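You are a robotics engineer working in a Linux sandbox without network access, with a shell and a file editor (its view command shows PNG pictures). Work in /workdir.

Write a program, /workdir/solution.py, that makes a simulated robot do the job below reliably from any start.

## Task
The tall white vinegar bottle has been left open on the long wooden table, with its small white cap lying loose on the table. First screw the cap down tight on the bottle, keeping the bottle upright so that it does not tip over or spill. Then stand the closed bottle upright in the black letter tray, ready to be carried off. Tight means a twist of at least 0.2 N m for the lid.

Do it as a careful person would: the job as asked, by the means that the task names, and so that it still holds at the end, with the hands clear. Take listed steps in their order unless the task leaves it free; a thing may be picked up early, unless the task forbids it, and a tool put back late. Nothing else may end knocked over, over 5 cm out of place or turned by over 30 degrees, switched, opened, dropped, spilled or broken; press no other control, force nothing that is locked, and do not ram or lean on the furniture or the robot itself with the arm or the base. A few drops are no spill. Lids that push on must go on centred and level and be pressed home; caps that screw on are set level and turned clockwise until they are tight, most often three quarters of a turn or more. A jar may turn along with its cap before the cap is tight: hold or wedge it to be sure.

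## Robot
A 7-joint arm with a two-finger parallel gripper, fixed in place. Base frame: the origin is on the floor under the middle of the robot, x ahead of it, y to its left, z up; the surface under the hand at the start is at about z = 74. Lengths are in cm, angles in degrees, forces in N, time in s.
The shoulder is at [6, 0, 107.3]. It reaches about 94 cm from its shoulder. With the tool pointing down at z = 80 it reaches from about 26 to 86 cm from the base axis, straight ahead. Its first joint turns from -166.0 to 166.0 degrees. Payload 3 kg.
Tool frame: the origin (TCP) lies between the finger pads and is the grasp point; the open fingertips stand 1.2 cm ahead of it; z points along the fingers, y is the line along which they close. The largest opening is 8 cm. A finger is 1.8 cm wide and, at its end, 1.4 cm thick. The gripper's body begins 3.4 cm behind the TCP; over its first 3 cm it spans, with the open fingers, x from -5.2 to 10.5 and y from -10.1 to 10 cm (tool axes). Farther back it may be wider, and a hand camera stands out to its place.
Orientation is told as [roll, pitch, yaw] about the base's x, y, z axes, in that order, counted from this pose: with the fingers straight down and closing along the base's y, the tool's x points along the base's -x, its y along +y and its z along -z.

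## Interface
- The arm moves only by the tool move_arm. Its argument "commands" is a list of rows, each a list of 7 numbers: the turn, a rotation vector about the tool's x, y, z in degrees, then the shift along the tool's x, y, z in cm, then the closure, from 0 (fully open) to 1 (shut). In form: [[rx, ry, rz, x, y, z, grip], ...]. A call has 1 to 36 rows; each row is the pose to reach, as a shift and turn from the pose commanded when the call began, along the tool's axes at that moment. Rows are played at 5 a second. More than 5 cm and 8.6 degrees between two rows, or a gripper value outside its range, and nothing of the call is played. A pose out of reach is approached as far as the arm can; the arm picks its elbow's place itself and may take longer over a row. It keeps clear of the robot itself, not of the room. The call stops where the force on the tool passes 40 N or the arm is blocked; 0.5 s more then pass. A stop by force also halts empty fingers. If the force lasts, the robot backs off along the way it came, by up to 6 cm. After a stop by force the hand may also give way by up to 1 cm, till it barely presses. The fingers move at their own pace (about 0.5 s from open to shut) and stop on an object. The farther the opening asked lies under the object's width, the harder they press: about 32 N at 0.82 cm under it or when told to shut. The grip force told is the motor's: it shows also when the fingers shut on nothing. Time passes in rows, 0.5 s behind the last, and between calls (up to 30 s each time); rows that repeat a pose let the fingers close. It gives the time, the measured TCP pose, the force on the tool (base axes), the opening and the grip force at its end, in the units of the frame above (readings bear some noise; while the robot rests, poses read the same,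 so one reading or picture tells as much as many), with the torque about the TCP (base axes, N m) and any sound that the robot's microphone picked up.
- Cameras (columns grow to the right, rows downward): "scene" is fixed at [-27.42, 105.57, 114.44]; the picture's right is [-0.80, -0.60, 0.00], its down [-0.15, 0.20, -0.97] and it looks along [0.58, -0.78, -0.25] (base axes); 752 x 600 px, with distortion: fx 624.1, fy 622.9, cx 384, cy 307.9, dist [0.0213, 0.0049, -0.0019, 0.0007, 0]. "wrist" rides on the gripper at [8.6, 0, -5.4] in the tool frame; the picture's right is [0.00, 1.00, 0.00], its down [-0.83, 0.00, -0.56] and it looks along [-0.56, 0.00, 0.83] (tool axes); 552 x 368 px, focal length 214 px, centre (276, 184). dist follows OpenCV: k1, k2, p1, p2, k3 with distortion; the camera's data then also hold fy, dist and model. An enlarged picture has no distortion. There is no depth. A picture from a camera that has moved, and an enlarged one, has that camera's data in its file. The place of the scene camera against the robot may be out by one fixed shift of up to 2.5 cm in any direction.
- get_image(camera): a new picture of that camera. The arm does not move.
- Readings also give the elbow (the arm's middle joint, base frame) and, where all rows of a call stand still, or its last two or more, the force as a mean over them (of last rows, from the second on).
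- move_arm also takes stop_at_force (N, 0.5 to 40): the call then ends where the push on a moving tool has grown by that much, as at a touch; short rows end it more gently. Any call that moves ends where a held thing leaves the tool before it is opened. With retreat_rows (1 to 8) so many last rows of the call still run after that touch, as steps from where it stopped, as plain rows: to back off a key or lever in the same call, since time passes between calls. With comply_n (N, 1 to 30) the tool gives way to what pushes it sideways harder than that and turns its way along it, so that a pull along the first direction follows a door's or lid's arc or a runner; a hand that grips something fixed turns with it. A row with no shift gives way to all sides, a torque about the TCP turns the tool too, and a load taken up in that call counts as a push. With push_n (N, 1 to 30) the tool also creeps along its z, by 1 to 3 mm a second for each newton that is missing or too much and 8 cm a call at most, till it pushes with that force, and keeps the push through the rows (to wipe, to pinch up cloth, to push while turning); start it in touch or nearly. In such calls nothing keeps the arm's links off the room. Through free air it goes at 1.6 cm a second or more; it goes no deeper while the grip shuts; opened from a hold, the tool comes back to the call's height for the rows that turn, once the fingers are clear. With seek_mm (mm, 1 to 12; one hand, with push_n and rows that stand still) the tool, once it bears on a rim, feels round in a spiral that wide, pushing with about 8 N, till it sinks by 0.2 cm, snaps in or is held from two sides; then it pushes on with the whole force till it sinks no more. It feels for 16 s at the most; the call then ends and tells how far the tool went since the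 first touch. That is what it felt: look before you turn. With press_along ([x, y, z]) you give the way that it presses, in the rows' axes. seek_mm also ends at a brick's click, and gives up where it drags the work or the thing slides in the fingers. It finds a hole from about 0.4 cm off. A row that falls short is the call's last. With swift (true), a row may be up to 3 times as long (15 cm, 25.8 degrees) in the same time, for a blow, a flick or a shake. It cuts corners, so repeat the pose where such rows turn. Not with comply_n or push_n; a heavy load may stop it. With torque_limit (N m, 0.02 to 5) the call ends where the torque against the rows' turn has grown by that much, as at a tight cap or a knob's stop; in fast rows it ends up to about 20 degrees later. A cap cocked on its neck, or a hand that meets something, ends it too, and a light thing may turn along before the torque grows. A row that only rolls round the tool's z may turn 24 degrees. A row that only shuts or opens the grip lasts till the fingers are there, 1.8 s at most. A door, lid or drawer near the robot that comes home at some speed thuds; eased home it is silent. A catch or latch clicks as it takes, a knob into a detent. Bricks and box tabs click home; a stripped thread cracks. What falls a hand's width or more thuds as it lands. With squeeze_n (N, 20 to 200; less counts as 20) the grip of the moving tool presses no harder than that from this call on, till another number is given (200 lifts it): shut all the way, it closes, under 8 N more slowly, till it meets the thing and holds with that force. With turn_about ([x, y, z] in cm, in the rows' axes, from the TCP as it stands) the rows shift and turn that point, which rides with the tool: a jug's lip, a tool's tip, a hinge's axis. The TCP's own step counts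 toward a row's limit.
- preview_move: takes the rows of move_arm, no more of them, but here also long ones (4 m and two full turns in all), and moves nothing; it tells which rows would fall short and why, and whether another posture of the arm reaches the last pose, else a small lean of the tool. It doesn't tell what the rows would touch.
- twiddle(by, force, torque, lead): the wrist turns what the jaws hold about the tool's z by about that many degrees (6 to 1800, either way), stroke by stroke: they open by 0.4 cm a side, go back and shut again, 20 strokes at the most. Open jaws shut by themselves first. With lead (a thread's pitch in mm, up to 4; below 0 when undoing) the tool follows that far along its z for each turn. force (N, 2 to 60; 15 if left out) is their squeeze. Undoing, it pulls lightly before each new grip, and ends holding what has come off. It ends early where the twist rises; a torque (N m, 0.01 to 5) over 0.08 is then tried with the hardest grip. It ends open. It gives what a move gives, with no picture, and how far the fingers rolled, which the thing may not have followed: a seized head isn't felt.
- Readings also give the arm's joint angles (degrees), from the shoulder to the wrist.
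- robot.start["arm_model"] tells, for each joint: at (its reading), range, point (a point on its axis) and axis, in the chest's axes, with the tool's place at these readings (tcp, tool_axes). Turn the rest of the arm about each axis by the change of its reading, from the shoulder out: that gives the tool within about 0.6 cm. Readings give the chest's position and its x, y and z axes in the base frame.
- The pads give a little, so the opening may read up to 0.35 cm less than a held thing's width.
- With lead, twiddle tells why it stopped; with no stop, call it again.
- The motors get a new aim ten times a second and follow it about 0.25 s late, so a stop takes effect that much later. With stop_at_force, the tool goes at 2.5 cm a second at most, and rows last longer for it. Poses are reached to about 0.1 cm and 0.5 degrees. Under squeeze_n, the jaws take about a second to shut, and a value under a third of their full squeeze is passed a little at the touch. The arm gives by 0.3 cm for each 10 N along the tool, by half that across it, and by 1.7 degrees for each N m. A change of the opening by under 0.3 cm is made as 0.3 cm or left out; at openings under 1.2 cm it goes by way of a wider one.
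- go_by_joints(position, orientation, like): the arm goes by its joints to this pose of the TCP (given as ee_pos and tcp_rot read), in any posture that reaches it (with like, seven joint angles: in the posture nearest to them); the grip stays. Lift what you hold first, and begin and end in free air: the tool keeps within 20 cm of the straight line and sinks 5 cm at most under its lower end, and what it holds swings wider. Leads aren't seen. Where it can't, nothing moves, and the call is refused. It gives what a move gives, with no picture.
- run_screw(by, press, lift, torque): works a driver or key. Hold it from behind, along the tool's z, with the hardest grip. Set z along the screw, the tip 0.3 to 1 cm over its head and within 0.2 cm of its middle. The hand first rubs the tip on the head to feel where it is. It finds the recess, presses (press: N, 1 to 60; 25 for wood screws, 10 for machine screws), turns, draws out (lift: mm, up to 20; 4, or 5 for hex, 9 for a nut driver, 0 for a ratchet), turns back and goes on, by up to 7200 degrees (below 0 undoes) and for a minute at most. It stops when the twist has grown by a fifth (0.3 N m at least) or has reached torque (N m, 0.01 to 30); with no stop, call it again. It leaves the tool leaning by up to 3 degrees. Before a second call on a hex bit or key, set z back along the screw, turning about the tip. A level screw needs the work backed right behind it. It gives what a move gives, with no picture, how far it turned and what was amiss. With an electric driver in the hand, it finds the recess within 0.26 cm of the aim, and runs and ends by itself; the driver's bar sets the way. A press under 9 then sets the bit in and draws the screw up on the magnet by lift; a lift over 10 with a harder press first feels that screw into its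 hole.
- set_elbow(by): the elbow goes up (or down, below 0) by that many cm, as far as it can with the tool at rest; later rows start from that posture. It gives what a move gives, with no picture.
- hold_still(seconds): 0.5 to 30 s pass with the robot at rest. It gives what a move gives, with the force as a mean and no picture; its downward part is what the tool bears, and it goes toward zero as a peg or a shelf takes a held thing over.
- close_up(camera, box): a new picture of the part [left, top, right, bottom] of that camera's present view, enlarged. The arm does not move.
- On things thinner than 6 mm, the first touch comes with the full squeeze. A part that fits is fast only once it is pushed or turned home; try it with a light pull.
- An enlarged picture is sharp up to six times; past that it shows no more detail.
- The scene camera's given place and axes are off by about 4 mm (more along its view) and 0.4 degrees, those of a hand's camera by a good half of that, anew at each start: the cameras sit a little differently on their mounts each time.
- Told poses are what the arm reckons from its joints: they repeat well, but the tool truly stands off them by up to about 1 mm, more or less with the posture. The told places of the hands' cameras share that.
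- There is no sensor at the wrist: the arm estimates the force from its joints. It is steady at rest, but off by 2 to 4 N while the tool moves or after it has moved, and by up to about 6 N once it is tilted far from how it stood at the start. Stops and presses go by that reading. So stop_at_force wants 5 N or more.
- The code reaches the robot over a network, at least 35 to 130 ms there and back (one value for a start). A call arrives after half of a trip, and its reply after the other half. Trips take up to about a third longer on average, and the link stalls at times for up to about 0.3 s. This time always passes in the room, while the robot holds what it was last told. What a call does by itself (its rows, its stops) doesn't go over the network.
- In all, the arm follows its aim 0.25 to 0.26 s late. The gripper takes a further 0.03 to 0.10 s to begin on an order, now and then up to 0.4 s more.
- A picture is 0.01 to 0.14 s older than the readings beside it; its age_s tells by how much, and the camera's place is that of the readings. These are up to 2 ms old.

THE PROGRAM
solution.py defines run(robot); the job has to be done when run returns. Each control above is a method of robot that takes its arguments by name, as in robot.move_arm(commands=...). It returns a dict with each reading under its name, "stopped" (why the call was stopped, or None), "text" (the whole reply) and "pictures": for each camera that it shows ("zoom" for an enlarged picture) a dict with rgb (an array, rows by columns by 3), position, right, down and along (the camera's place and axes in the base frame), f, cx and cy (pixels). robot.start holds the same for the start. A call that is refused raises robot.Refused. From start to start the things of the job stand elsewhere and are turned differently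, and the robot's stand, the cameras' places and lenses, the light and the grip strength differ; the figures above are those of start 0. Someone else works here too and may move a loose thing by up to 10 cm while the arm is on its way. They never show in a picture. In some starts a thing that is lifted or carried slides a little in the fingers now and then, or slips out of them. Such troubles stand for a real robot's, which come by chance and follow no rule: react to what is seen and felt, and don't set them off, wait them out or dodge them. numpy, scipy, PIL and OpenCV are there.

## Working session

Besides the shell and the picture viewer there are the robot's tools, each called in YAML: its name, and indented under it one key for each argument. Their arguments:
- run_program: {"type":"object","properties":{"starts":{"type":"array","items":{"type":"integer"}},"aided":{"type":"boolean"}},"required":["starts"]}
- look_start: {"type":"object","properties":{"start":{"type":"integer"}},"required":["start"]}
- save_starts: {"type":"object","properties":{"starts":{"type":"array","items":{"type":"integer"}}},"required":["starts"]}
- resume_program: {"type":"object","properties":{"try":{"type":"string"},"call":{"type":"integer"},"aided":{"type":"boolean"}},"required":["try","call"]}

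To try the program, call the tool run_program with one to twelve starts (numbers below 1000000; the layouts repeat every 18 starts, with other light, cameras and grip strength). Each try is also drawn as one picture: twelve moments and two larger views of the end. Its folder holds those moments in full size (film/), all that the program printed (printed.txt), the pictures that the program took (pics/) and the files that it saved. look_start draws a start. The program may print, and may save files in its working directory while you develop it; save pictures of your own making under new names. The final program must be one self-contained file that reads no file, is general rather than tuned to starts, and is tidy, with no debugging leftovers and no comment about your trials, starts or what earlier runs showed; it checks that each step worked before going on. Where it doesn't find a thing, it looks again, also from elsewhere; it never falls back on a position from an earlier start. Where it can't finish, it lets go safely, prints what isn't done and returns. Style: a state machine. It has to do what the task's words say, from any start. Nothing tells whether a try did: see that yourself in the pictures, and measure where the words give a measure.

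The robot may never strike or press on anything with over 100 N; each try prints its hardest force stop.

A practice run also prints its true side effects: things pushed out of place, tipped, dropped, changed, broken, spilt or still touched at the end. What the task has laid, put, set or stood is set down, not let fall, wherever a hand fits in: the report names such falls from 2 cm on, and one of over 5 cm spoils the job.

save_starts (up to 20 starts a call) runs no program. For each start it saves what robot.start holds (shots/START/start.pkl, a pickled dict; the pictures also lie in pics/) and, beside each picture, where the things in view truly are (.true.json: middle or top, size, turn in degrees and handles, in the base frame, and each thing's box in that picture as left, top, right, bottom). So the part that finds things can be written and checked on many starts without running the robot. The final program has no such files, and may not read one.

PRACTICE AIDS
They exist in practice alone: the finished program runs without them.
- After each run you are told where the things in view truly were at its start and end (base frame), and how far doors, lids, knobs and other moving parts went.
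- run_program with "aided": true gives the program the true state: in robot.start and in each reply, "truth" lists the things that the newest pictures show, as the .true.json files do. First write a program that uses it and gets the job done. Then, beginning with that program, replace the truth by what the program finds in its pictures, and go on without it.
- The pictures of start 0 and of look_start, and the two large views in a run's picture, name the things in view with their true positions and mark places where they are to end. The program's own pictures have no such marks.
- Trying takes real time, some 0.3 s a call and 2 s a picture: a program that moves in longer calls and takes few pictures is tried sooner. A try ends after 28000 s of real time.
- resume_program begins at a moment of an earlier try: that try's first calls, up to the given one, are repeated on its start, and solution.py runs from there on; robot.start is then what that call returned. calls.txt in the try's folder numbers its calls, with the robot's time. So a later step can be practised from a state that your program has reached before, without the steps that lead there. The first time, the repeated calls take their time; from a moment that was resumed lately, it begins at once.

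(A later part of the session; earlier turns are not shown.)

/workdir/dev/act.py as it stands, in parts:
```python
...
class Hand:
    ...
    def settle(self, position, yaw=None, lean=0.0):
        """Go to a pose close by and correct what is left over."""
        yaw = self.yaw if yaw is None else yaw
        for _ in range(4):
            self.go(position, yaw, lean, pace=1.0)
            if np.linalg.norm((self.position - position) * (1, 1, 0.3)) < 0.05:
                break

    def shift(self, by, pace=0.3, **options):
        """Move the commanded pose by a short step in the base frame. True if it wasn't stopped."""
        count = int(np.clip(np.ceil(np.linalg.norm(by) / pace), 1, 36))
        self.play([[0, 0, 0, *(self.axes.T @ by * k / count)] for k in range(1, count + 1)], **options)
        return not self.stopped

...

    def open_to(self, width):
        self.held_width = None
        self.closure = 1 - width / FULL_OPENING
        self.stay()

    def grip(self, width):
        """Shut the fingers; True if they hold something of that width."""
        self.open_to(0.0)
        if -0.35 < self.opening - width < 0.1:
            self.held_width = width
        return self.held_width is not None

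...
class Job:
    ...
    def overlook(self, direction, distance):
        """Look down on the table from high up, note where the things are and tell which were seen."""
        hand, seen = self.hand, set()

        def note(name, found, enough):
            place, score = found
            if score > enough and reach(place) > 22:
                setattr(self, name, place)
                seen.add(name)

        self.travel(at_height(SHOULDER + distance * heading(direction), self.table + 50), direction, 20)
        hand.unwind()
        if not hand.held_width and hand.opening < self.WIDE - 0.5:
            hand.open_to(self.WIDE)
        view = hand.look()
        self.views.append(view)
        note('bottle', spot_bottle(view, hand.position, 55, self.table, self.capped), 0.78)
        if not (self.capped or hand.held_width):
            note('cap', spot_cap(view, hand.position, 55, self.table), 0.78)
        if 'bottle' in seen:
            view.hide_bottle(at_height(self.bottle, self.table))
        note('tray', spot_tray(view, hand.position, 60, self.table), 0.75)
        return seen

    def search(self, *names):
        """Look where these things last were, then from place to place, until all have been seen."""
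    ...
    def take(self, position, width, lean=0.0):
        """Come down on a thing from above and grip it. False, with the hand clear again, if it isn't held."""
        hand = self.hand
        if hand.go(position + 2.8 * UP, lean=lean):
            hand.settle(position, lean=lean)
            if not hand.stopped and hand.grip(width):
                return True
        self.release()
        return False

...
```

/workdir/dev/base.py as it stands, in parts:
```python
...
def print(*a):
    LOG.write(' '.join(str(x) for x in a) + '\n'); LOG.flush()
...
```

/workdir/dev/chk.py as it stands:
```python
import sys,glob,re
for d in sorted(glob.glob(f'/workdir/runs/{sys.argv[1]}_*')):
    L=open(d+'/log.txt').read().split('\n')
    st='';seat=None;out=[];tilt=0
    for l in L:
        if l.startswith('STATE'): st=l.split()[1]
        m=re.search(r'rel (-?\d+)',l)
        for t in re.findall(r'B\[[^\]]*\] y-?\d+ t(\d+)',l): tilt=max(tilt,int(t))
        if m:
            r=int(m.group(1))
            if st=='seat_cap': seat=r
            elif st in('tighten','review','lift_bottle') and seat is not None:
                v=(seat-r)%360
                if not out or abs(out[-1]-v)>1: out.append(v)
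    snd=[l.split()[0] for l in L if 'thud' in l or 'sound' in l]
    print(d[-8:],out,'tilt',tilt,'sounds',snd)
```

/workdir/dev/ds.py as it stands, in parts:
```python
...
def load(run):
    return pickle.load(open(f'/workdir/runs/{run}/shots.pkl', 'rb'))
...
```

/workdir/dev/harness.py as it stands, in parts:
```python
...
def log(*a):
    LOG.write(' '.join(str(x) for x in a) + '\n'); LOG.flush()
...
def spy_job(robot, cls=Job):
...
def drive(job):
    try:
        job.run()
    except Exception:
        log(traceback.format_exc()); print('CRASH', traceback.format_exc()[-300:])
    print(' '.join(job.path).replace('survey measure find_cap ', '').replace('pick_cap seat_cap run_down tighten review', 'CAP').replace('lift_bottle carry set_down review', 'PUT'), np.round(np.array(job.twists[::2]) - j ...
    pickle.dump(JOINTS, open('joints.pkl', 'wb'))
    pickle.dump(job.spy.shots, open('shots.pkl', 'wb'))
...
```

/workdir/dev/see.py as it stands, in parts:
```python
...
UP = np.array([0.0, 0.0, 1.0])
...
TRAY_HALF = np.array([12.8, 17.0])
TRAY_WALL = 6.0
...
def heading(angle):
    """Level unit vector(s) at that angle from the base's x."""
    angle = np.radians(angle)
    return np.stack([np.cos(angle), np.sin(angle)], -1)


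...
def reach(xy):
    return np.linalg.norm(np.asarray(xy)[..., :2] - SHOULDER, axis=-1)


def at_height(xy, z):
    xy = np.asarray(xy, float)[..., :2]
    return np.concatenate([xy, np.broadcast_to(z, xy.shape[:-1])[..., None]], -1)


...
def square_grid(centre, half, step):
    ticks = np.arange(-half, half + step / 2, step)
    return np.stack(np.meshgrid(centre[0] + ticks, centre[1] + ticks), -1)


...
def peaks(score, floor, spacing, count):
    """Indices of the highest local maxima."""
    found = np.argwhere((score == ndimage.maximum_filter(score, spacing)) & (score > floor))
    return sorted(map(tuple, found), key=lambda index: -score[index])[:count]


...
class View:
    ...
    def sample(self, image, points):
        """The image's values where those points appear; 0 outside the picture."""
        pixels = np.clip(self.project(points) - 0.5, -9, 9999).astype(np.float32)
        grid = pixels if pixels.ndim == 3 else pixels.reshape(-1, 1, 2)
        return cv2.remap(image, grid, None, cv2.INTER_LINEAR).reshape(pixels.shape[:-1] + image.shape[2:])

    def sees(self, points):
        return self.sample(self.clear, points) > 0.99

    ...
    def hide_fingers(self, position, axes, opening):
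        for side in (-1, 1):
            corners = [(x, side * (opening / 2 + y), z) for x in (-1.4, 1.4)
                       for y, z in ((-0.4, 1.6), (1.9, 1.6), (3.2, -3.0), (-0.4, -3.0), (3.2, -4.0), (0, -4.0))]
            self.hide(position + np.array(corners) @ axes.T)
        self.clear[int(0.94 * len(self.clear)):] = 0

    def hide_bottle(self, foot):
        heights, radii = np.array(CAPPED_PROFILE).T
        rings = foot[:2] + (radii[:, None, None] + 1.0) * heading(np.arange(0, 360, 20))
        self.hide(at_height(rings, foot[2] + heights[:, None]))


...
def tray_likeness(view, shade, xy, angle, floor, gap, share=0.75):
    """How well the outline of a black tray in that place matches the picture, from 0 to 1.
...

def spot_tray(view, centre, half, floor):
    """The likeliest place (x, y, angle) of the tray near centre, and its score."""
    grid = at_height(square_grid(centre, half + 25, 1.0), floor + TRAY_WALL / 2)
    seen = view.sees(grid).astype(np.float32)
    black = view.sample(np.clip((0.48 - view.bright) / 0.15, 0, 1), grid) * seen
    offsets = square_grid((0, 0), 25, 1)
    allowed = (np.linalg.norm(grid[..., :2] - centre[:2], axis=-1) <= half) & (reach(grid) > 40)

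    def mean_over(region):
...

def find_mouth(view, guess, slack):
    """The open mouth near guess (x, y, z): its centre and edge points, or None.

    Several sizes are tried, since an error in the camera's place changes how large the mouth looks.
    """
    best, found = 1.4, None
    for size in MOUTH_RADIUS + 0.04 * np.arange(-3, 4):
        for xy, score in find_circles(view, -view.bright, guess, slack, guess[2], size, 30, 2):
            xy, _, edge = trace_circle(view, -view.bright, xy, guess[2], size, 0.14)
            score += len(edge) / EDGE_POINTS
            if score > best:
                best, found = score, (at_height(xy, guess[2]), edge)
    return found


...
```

View /workdir/dev/u1.png

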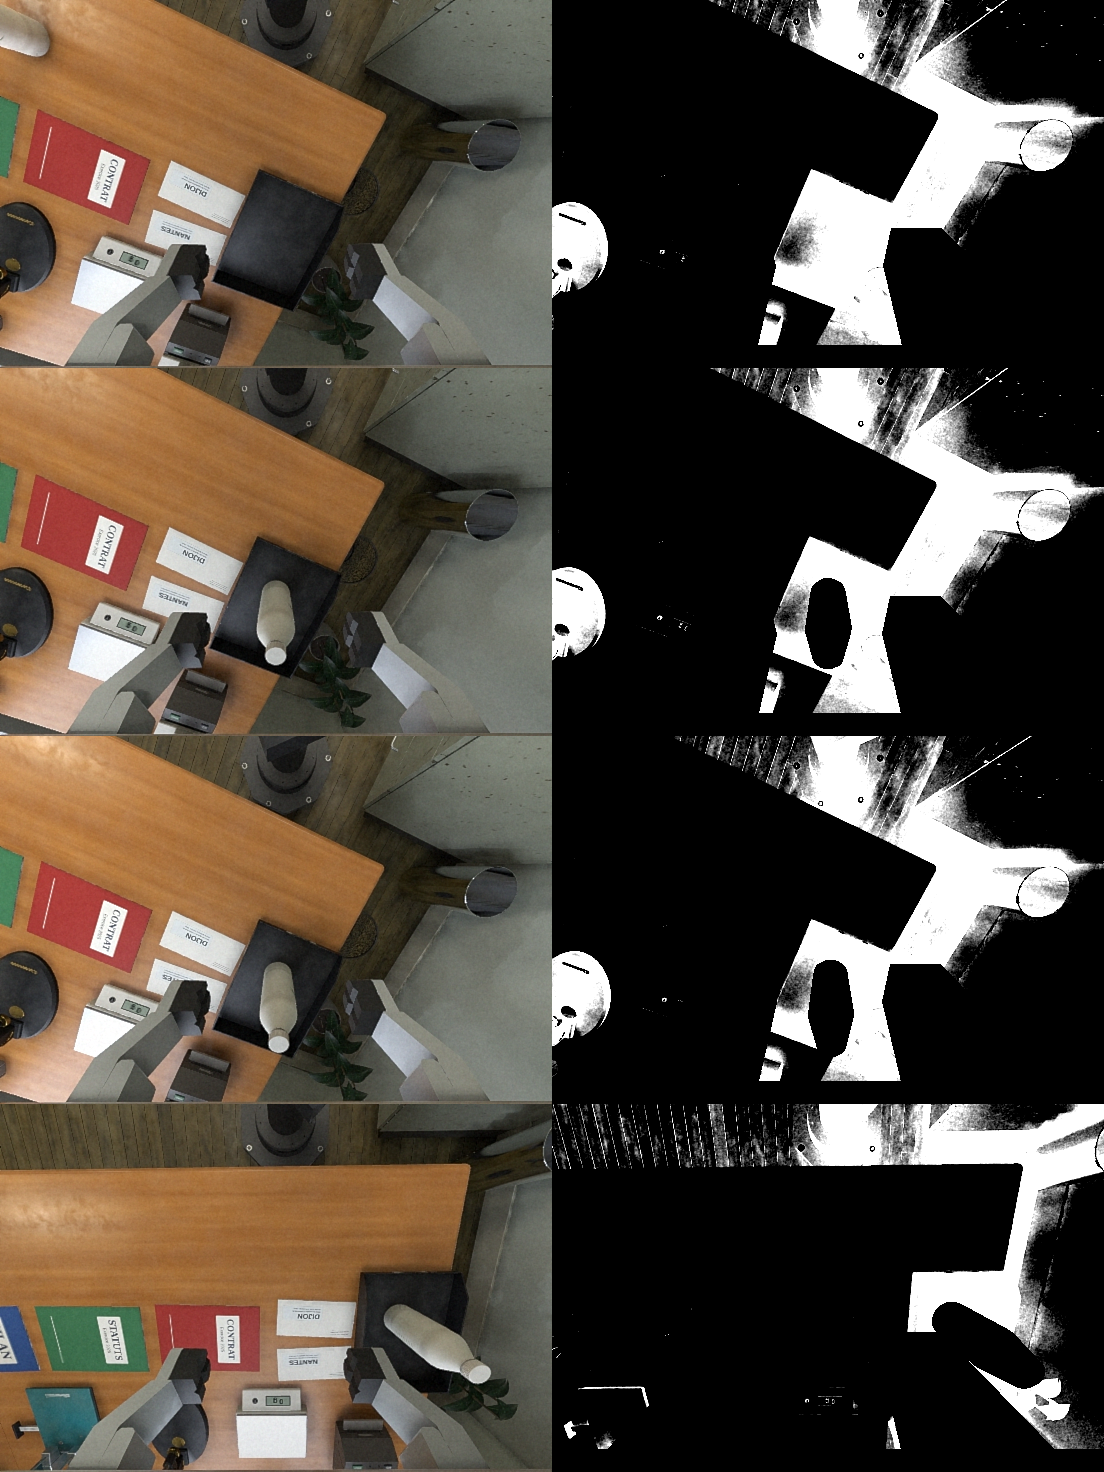

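```bash
cd /workdir/dev; python - <<'E'
s=open('see.py').read()
old=s[s.index("def spot_tray("):s.index("def find_mouth(")]
new='''def spot_tray(view, centre, half, floor, last=None):
    """The likeliest place (x, y, angle) of the tray near centre, and its score. Its last place is tried as well."""
    grid = at_height(square_grid(centre, half + 25, 1.0), floor + TRAY_WALL / 2)
    seen = view.sees(grid).astype(np.float32)
    black = view.sample(np.clip((0.48 - view.bright) / 0.15, 0, 1), grid) * seen
    offsets = square_grid((0, 0), 25, 1)
    allowed = (np.linalg.norm(grid[..., :2] - centre[:2], axis=-1) <= half) & (reach(grid) > 40)
    shades = {gap: cv2.GaussianBlur(view.bright, (0, 0), 1.2 * gap) for gap in (2.0, 0.7)}

    def mean_over(region):
        kernel = (region / region.sum()).astype(np.float32)
        cover = cv2.filter2D(seen, -1, kernel, borderType=cv2.BORDER_CONSTANT)
        return cv2.filter2D(black, -1, kernel, borderType=cv2.BORDER_CONSTANT) / np.maximum(cover, 0.01), cover

    def rough_fit(angle):
        margin = (np.abs(offsets @ heading([angle + 90, angle]).T) - TRAY_HALF).max(-1)
        inside, cover = mean_over(margin < 0)
        outside, _ = mean_over((margin > 1) & (margin < 4))
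        return (inside ** 2 - outside) * allowed * (cover > 0.5)

    def fine_fit(pose):
        for gap, shade in shades.items():
            simplex = pose + np.vstack([np.zeros(3), np.diag([gap, gap, 2 * gap])])
            fit = optimize.minimize(lambda p: -tray_likeness(view, shade, p[:2], p[2], floor, gap), pose,
                                    method='Nelder-Mead', options=dict(initial_simplex=simplex, xatol=0.1, fatol=0.01))
            pose = fit.x
        return pose, -fit.fun

    angles = np.arange(0, 180, 6)
    fills = np.array([rough_fit(angle) for angle in angles])
    guesses = [np.array([*grid[row, column, :2], angles[turn] - flip])
               for turn, row, column in peaks(fills, 0.15, 11, 5) for flip in (0, 180)]
    return max(map(fine_fit, guesses + ([] if last is None else [last])), key=lambda found: found[1], default=(None, 0))


'''
open('see_new.py','w').write(s.replace(old,new))
E
cat > t_tray.py <<'E'
import pickle,sys,glob,time,os
os.environ['OMP_NUM_THREADS']='1';os.environ['OPENBLAS_NUM_THREADS']='1'
from multiprocessing import Pool
A={};B={}
exec(open('see_v7.py').read(),A); exec(open('see_new.py').read(),B)
import numpy as np, cv2
cv2.setNumThreads(1)
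def one(run):
  out=[]
  try: shots=pickle.load(open(f'{run}/shots.pkl','rb'))
  except Exception: return out
  T=None
  for s in shots:
    for t in s.get('truth') or []:
        if t['name']=='outgoing tray': T=t
  if T is None: return out
  for s in shots:
    if s['name']=='get_image' and s['last']['ee_pos'][2]>120 and s.get('told') is not None:
        p=np.array(s['last']['ee_pos'])
        v=A['View'](s['pic'],s['told'],s['mount'])
        ax=A['Rotation'].from_euler('xyz', s['last']['tcp_rot'], degrees=True).as_matrix() @ A['FINGERS_DOWN']
        v.hide_fingers(p,ax,s['last']['opening'])
        b,bs=A['spot_bottle'](v,p,55,s['table'],s['state']=='review')
        if bs>0.78: v.hide_bottle(A['at_height'](b,s['table']))
        true=np.array([*T['centre'][:2],T['yaw']+90])
        r=[]
        for f,last in ((A['spot_tray'],()),(B['spot_tray'],()),(B['spot_tray'],(true+(0.5,-0.5,1),))):
            t0=time.process_time(); t,ts=f(v,p,60,s['table'],*last)
            r.append((ts,np.inf if t is None else np.linalg.norm(t[:2]-true[:2]),np.inf if t is None else abs((t[2]-true[2]+180)%360-180),time.process_time()-t0))
        out.append((run,s['n'],s['state'],r))
  return out
if __name__=='__main__':
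    runs=sorted(sum([glob.glob(f'/workdir/runs/{a}_*') for a in sys.argv[1:]],[]))
    with Pool(os.cpu_count()) as P: R=sum(P.map(one,runs,1),[])
    pickle.dump(R,open('tray_res.pkl','wb'))
    X=np.array([r[3] for r in R]); print(len(R))
    for k in range(3):
        ok=X[:,k,0]>0.75; good=(X[:,k,1]<2)&(X[:,k,2]<6)
        print(k,'found',ok.sum(),'bad',(ok&~good).sum(),'worst false score',X[~good,k,0].max().round(2),'time',X[:,k,3].mean().round(2))
        for i in np.where(ok&~good)[0][:8]: print('   ',R[i][:3],X[i,k].round(2))
    for k in (1,2):
        print('lost',k,[(R[i][0][-7:],R[i][1],X[i,0,0].round(2),X[i,k,0].round(2)) for i in np.where((X[:,0,0]>0.75)&(X[:,k,0]<=0.75))[0]][:20])
E
nproc; time python t_tray.py 035 036 029
```

```text
2
385
0 found 236 bad 2 worst false score 0.83 time 0.39
    ('/workdir/runs/029_start71', 8, 'survey') [  0.78   0.41 178.72   0.32]
    ('/workdir/runs/029_start72', 126, 'review') [0.83 3.18 0.73 0.37]
1 found 242 bad 2 worst false score 0.83 time 0.58
    ('/workdir/runs/029_start71', 8, 'survey') [  0.78   0.41 178.72   0.51]
    ('/workdir/runs/029_start72', 126, 'review') [0.83 3.18 0.73 0.57]
2 found 258 bad 2 worst false score 0.82 time 0.62
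    ('/workdir/runs/029_start71', 8, 'survey') [  0.78   0.41 178.72   0.57]
    ('/workdir/runs/029_start72', 111, 'review') [0.82 3.17 0.72 0.57]
lost 1 [('start65', 89, np.float64(0.79), np.float64(0.55)), ('start89', 132, np.float64(0.76), np.float64(0.56))]
lost 2 []
real	6m26.363s
user	12m14.375s
sys	0m3.811s
```

```bash
cd /workdir/dev; python - <<'E'
import pickle,numpy as np
R=pickle.load(open('tray_res.pkl','rb'))
for r in R:
    if r[0].endswith('97') and r[2] in('survey','review'): print(r[1],r[2],[ (round(float(x[0]),2),round(float(x[1]),1)) for x in r[3]])
E
grep -h -B1 -A0 "o=3\.[45].*g=" ../runs/03[56]*/log.txt | awk '{print}' | grep -E "p=\[[-0-9.]+, [-0-9.]+, 75\.[0-9]+\].* o=6" | sed -E 's/.*p=\[[^,]+, [^,]+, ([0-9.]+)\].*F=\[[^,]+, [^,]+, ([-0-9.]+)\].*/\1 \2/' | tr '\n' ';'
```

```text
2 survey [(0.0, inf), (0.0, inf), (0.12, 0.8)]
4 survey [(0.0, inf), (0.0, inf), (0.13, 0.7)]
6 survey [(0.0, inf), (0.0, inf), (0.0, 0.7)]
8 survey [(0.74, 0.2), (0.74, 0.2), (0.74, 0.4)]
10 survey [(0.67, 0.2), (0.67, 0.2), (0.67, 0.2)]
12 survey [(0.0, inf), (0.36, 135.5), (0.36, 135.5)]
14 survey [(0.0, inf), (0.44, 93.3), (0.44, 93.3)]
16 survey [(0.46, 0.4), (0.46, 0.4), (0.46, 0.4)]
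18 survey [(0.83, 0.5), (0.83, 0.5), (0.83, 0.5)]
188 review [(0.0, inf), (0.0, inf), (0.48, 0.5)]
190 review [(0.97, 0.3), (0.97, 0.3), (0.98, 0.4)]
209 review [(0.82, 0.6), (0.82, 0.6), (0.82, 0.7)]
239 review [(0.24, 34.8), (0.58, 5.6), (0.97, 0.3)]
241 review [(0.18, 31.7), (0.97, 0.4), (0.97, 0.4)]
243 review [(0.35, 18.8), (0.49, 5.9), (0.65, 0.9)]
245 review [(0.56, 5.4), (0.57, 5.6), (0.95, 0.6)]
247 review [(0.41, 59.2), (0.44, 53.9), (0.55, 0.1)]
249 review [(0.52, 48.6), (0.52, 48.6), (0.71, 0.5)]
251 review [(0.39, 4.6), (0.39, 4.6), (0.46, 0.9)]
253 review [(0.51, 5.6), (0.64, 0.2), (0.65, 0.3)]
256 review [(0.72, 0.8), (0.47, 7.0), (0.85, 0.8)]
258 review [(0.74, 0.5), (0.74, 0.5), (0.74, 0.5)]
260 review [(0.0, inf), (0.0, inf), (0.19, 0.5)]
262 review [(0.0, inf), (0.0, inf), (0.03, 0.6)]
75.37 -1.3;75.42 1.4;75.43 -0.3;75.35 -0.5;75.31 0.0;75.49 1.1;75.54 0.0;75.52 0.2;75.57 0.6;75.3 0.8;75.32 1.1;75.49 0.2;75.48 -1.4;75.42 1.6;75.42 -0.1;75.42 0.5;75.31 -0.4;75.36 1.3;75.36 -0.8;75.51 -0.6;75.25 1.3;75.46 0.6;75.23 11.5;75.25 4.8;75.55 1.5;75.52 1.4;75.53 1.0;
```

```bash
cd /workdir/dev; cat > t_f.py <<'E'
import glob,re,numpy as np,collections
D=collections.defaultdict(list)
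for d in sorted(glob.glob('/workdir/runs/0[23]*/log.txt')):
    st='';H=[]
    for l in open(d):
        if l.startswith('STATE'): st=l.split()[1]
        m=re.search(r'p=\[(.*?)\] r=\[(.*?)\] F=\[(.*?)\].* o=([\d.]+)',l)
        if m:
            z=float(m[1].split(',')[2]);f=float(m[3].split(',')[2]);o=float(m[4])
            if H and H[-1][2]>6 and 2.6<o<3.7:
                up=[h for h in H[-7:] if h[0]>H[-1][0]+2]
                if up: D[st].append((H[-1][1]-up[-1][1],H[-1][1],H[-1][0]))
            H.append((z,f,o))
for k,v in D.items():
    v=np.array(v); print(k,len(v),np.percentile(v[:,0],[0,5,50,95,99,100]).round(1),np.percentile(v[:,1],[0,5,50,95,99,100]).round(1), v[v[:,0]>3].round(2).tolist()[:12])
E
python t_f.py
```

```text
pick_cap 160 [-4.1 -1.7  0.1  2.9  5.1 11. ] [-1.9 -1.   0.5  2.6  4.9 11.5] [[3.3, 3.5, 75.18], [3.7, 3.0, 75.2], [3.2, 2.2, 75.21], [4.9, 3.1, 75.21], [5.5, 5.0, 75.2], [4.0, -0.3, 75.43], [11.0, 11.5, 75.23], [3.5, 4.8, 75.25]]
lift_bottle 157 [-2.7 -1.6  0.2  2.2  2.7  3.5] [-1.8 -1.1  0.5  2.7  3.4  3.4] [[3.5, 3.4, 98.51]]
make_room 99 [-3.2 -2.1 -0.1  2.1  2.5  2.7] [-2.2 -1.4  0.6  2.4  3.   3.3] []
regrip_cap 1 [-2.8 -2.8 -2.8 -2.8 -2.8 -2.8] [0. 0. 0. 0. 0. 0.] []
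turn_cap 45 [-2.9 -1.7  0.1  2.4  4.2  4.3] [-4.8 -2.3  0.4  2.8  3.1  3.2] [[4.0, -0.4, 75.46], [4.3, -0.8, 75.45]]
lay_cap 6 [-1.6 -1.6 -0.4  0.5  0.6  0.6] [-0.1 -0.1  0.4  1.1  1.2  1.2] []
```

```bash
cd /workdir/dev; cp see_new.py see.py; python - <<'E'
s=open('act.py').read()
s=s.replace('''    def open_to(self, width):
''','''    def ease_off(self):
        """Rise by small steps while the fingertips bear on something."""
        for _ in range(4):
            if self.force[2] > 4:
                self.shift(0.2 * UP)

    def open_to(self, width):
''')
s=s.replace('''            hand.settle(position, lean=lean)
            if not hand.stopped and hand.grip(width):''','''            hand.settle(position, lean=lean)
            hand.ease_off()
            if not hand.stopped and hand.grip(width):''')
s=s.replace("spot_tray(view, hand.position, 60, self.table), 0.75)","spot_tray(view, hand.position, 60, self.table, self.tray), 0.75)")
open('act.py','w').write(s)
E
cat > inject5.py <<'E'

def run(robot):
    job = spy_job(robot)
    m0 = job.measure
    def measure():
        r = m0(); job.table -= 0.25; return r
    job.measure = measure
    drive(job)
E
cat see.py act.py harness.py inject5.py > ../solution.py; awk 'length>120{print FILENAME": "FNR}' see.py act.py
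```

```text
see.py: 249
```

run_program:
  starts: [97,79,98]
  aided: true

```text
start 97: the program ran to its end; ended at 490 s after 292 calls; force stops 0; side effects: none; picture: runs/037_start97/film.png
truly, at the start (base frame, cm): white vinegar bottle middle [68.4, 27.6, 86.6], turned -64.0 degrees; outgoing tray middle [36.1, 79.2, 77.0], turned -45.0 degrees
truly, at the end (base frame, cm): white vinegar bottle middle [33.5, 70.1, 87.0], turned -43.0 degrees; outgoing tray middle [36.1, 79.2, 77.0], turned -45.0 degrees; lid middle [33.5, 70.1, 99.2], turned -125.0 degrees
make_room find_cap make_room find_cap CAP lift_bottle carry set_down recover review lift_bottle set_down review PUT PUT [0.23]

start 79: the program ran to its end; ended at 322 s after 172 calls; force stops 0; side effects: none; picture: runs/037_start79/film.png
truly, at the start (base frame, cm): white vinegar bottle middle [68.4, 27.7, 86.6], turned -64.0 degrees; outgoing tray middle [36.0, 79.2, 77.0], turned -45.0 degrees
truly, at the end (base frame, cm): white vinegar bottle middle [34.5, 74.7, 87.0], turned -122.0 degrees; outgoing tray middle [36.0, 79.2, 77.0], turned -45.0 degrees; lid middle [34.5, 74.7, 99.2], turned 146.0 degrees
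truly, parts that move: label printer power button slides from 0 (shut) to 2 (open) mm: -0 at the start, -0 to -0 on the way, -0 at the end; label printer print button slides from 0 (shut) to 2 (open) mm: -0 at the start, -0 to -0 on the way, -0 at the end
make_room find_cap CAP PUT [0.3]

start 98: the program ran to its end; ended at 427 s after 258 calls; force stops 1, the hardest at 40 N; side effects: none; picture: runs/037_start98/film.png
truly, at the start (base frame, cm): white vinegar bottle middle [36.2, 36.3, 86.6], turned -54.0 degrees; outgoing tray middle [27.6, 78.4, 77.0], turned -45.0 degrees
truly, at the end (base frame, cm): white vinegar bottle middle [27.8, 76.9, 87.0], turned 54.0 degrees; outgoing tray middle [27.6, 78.4, 77.0], turned -45.0 degrees; lid middle [27.8, 76.9, 99.2], turned -30.0 degrees
make_room find_cap CAP lift_bottle set_down review tighten tighten review PUT PUT [0.31 0.09 0.33]
```

```bash
cd /workdir/dev; python chk.py 037; for s in 97 79 98; do echo == $s; grep -A16 "STATE pick_cap" ../runs/037_start$s/log.txt | cut -c1-120 | tail -9; done; grep -n -B6 "40 N" ../runs/037_start98/log.txt | cut -c1-200; grep -E "STATE|HELP" ../runs/037_start98/log.txt | tail -50 | cut -c1-150
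```

```text
_start79 [247, 270] tilt 1 sounds []
_start97 [250, 274] tilt 1 sounds []
_start98 [246, 270] tilt 1 sounds []
== 97
  66 close_up  B[70.9, 10.2, 86.6] y-96 t0 L[53.7, 21.2, 74.8] y-45 t0 T[36.1, 79.2, 77.0] y-45 t0 rel 51
  67 t=117.6 n=4  p=[53.84, 21.21, 77.86] r=[0.1, 0.0, 23.7] F=[1.6, -0.8, 0.7] Mz=0.08 o=6.5 g=0.0 q7=-3.6 
  68 t=119.5 n=6  p=[53.89, 21.1, 75.24] r=[0.0, -0.2, 23.9] F=[-1.1, -1.2, 5.5] Mz=0.13 o=6.5 g=0.0 q7=-3.9 
  69 t=120.8 n=3  p=[53.89, 21.11, 75.24] r=[0.0, -0.2, 23.9] F=[-1.1, -2.7, 10.7] Mz=0.06 o=6.47 g=0.1 q7=-3.9 
  70 t=122.0 n=3  p=[53.83, 21.18, 75.24] r=[0.0, -0.1, 23.5] F=[-1.7, -1.0, 14.6] Mz=-0.07 o=6.47 g=0.0 q7=-3.5 
  71 t=123.3 n=3  p=[53.83, 21.18, 75.24] r=[0.0, -0.1, 23.5] F=[-0.4, -1.7, 16.8] Mz=-0.12 o=6.47 g=0.0 q7=-3.5 
  72 t=124.2 n=1  p=[53.83, 21.18, 75.24] r=[0.0, -0.1, 23.5] F=[0.8, -1.5, 14.0] Mz=-0.11 o=6.47 g=0.0 q7=-3.5 
  73 t=125.0 n=1  p=[53.83, 21.18, 75.24] r=[0.0, -0.1, 23.5] F=[2.5, -0.9, 9.3] Mz=-0.12 o=6.47 g=0.1 q7=-3.5 
  74 t=125.9 n=1  p=[53.81, 21.18, 75.24] r=[-0.1, 0.0, 23.2] F=[3.4, 0.3, 4.7] Mz=-0.27 o=6.47 g=0.0 q7=-3.1 
== 79
  56 close_up  B[71.0, 10.1, 86.6] y-78 t0 L[53.7, 21.2, 74.8] y-45 t0 T[36.0, 79.2, 77.0] y-45 t0 rel 33
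  57 t=103.7 n=4  p=[53.67, 21.22, 77.98] r=[-0.1, -0.3, 23.7] F=[-0.3, -1.5, -0.3] Mz=-0.11 o=6.48 g=0.1 q7=5.8 
  58 t=105.5 n=6  p=[53.75, 21.27, 75.26] r=[0.0, 0.2, 23.6] F=[-1.5, -0.3, 2.6] Mz=-0.07 o=6.48 g=0.0 q7=6.2 
  59 t=107.0 n=3  p=[53.77, 21.24, 75.25] r=[0.0, 0.1, 23.7] F=[-1.0, 1.7, 2.7] Mz=-0.08 o=3.48 g=29.8 q7=6.2 
  60 t=108.6 n=5  p=[53.76, 21.22, 79.19] r=[0.0, 0.1, 23.6] F=[-1.3, -1.7, -0.5] Mz=-0.06 o=3.48 g=29.7 q7=5.3 
  END pick_cap -> seat_cap bottle [71.19 10.09] cap [53.74 21.24] tray [36.2  79.53 45.46] table 73.79
STATE seat_cap
  61 t=111.5 n=11  p=[53.78, 21.21, 105.1] r=[0.0, 0.1, 23.6] F=[0.1, -1.5, -1.9] Mz=-0.16 o=3.48 g=30.1 q7=-0.1 
  62 t=118.3 n=31  p=[71.17, 10.14, 111.04] r=[0.2, 0.0, 168.7] F=[-0.2, -0.2, -0.6] Mz=-0.1 o=3.48 g=29.7 q7=-157.7 
== 98
  52 close_up  B[32.1, 40.2, 86.6] y-48 t0 L[46.7, 28.3, 74.8] y-45 t0 T[27.6, 78.4, 77.0] y-45 t0 rel 3
  53 t=87.4 n=4  p=[46.63, 28.36, 78.2] r=[0.1, 0.0, 34.8] F=[2.2, -0.1, 1.7] Mz=-0.13 o=6.5 g=0.1 q7=-5.7 
  54 t=89.2 n=6  p=[46.77, 28.37, 75.27] r=[0.1, 0.0, 34.8] F=[1.2, -0.3, 1.6] Mz=-0.13 o=6.5 g=0.0 q7=-6.4 
  55 t=90.5 n=3  p=[46.77, 28.38, 75.27] r=[0.1, 0.0, 34.8] F=[1.6, -0.1, 1.8] Mz=-0.15 o=6.5 g=0.0 q7=-6.3 
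  56 t=91.7 n=3  p=[46.61, 28.38, 75.32] r=[-0.4, 0.0, 34.8] F=[1.1, -0.1, 2.3] Mz=-0.1 o=6.5 g=0.1 q7=-5.7 
  57 t=92.9 n=3  p=[46.76, 28.35, 75.29] r=[0.1, 0.1, 34.8] F=[1.2, 0.2, -0.3] Mz=-0.13 o=6.5 g=0.1 q7=-6.4 
  58 t=94.3 n=3  p=[46.76, 28.35, 75.3] r=[0.1, 0.1, 34.8] F=[1.2, 0.2, -0.3] Mz=-0.11 o=3.44 g=40.1 q7=-6.4 
  59 t=96.0 n=5  p=[46.74, 28.27, 79.19] r=[0.1, 0.1, 34.8] F=[1.0, -0.4, -0.8] Mz=-0.16 o=3.44 g=39.7 q7=-5.3 
  END pick_cap -> seat_cap bottle [31.84 40.3 ] cap [46.71 28.36] tray [27.82 78.16 44.24] table 73.91
187-  142 t=244.6 n=8  p=[31.7, 39.61, 101.41] r=[0.3, -0.1, 171.5] F=[-0.5, -1.0, 1.7] Mz=0.01 o=2.3 g=0.0 q7=-114.5 
188-  143 t=246.3 n=6 {'stop_at_force': 6} p=[31.71, 39.65, 100.92] r=[0.3, -0.1, 171.5] F=[0.8, -0.7, 1.9] Mz=-0.08 o=2.27 g=0.0 q7=-114.5 stopped in row 5: the force on the tool changed by as much a
189-  144 t=247.5 n=4 {'stop_at_force': 6} p=[31.72, 39.67, 100.93] r=[0.3, -0.1, 171.5] F=[1.8, -0.6, 1.2] Mz=-0.09 o=2.3 g=0.1 q7=-114.5 stopped in row 3: the force on the tool changed by as much as
190-  145 t=249.6 n=7  p=[31.7, 39.65, 100.89] r=[-0.3, 0.3, 171.5] F=[2.6, 2.8, 23.5] Mz=-0.01 o=2.3 g=0.7 q7=-114.4 
191-  146 t=250.6 n=2  p=[31.7, 39.64, 100.89] r=[-0.4, 0.4, 171.5] F=[3.7, 3.3, 29.4] Mz=-0.02 o=2.3 g=0.1 q7=-114.4 
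192-  147 t=251.4 n=1  p=[31.7, 39.64, 100.88] r=[-0.5, 0.4, 171.5] F=[3.0, 2.3, 33.6] Mz=-0.02 o=2.3 g=0.9 q7=-114.4 
193:  148 t=253.6 n=9  p=[31.72, 39.64, 100.93] r=[-0.4, -0.3, 138.6] F=[0.0, 0.5, 2.9] Mz=-0.14 o=2.3 g=0.2 q7=-82.3 stopped in row 8: the force on the tool passed its limit at 40 N (the readings are
  HELP hover_over_top True
  HELP feel_twist 0.16166666666666665
  HELP feel_twist -0.14833333333333334
STATE review
  HELP overlook {'bottle'}
  HELP overlook {'tray', 'bottle'}
STATE lift_bottle
  HELP hover_over_top True
  HELP lift_weighs False
STATE set_down
STATE review
  HELP overlook {'bottle'}
  HELP overlook {'tray', 'bottle'}
STATE tighten
  HELP hover_over_top True
  HELP feel_twist 0.0
  HELP feel_twist -0.09333333333333334
STATE tighten
  HELP hover_over_top True
  HELP feel_twist 0.22083333333333335
  HELP feel_twist -0.1125
STATE review
  HELP overlook {'bottle'}
  HELP overlook {'tray', 'bottle'}
STATE lift_bottle
  HELP hover_over_top True
  HELP lift_weighs True
  HELP carries_well True slide 0.05
STATE carry
  HELP way_to_tray [(array([26.26, 47.4 ]), 2.0, 66.86056054588387), (array([15.78, 57.85]), 2.0, np.float64(135.08583682951814)), (array([15.78, 57.8
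  HELP carries_well False slide 2.20
STATE set_down
STATE review
  HELP overlook {'bottle'}
  HELP overlook {'tray', 'bottle'}
STATE lift_bottle
  HELP hover_over_top True
  HELP lift_weighs True
  HELP carries_well True slide 0.10
STATE carry
  HELP way_to_tray [(array([25.71, 47.36]), 2.0, 67.4037987660221), (array([15.39, 57.96]), 2.0, np.float64(134.23170617485536)), (array([15.39, 57.96
  HELP carries_well True slide 0.10
  HELP carries_well True slide 0.10
  HELP carries_well True slide 0.10
  HELP carries_well True slide 0.10
  HELP carries_well True slide 0.10
  HELP carries_well True slide 0.10
STATE set_down
STATE review
  HELP overlook {'tray', 'bottle'}
```

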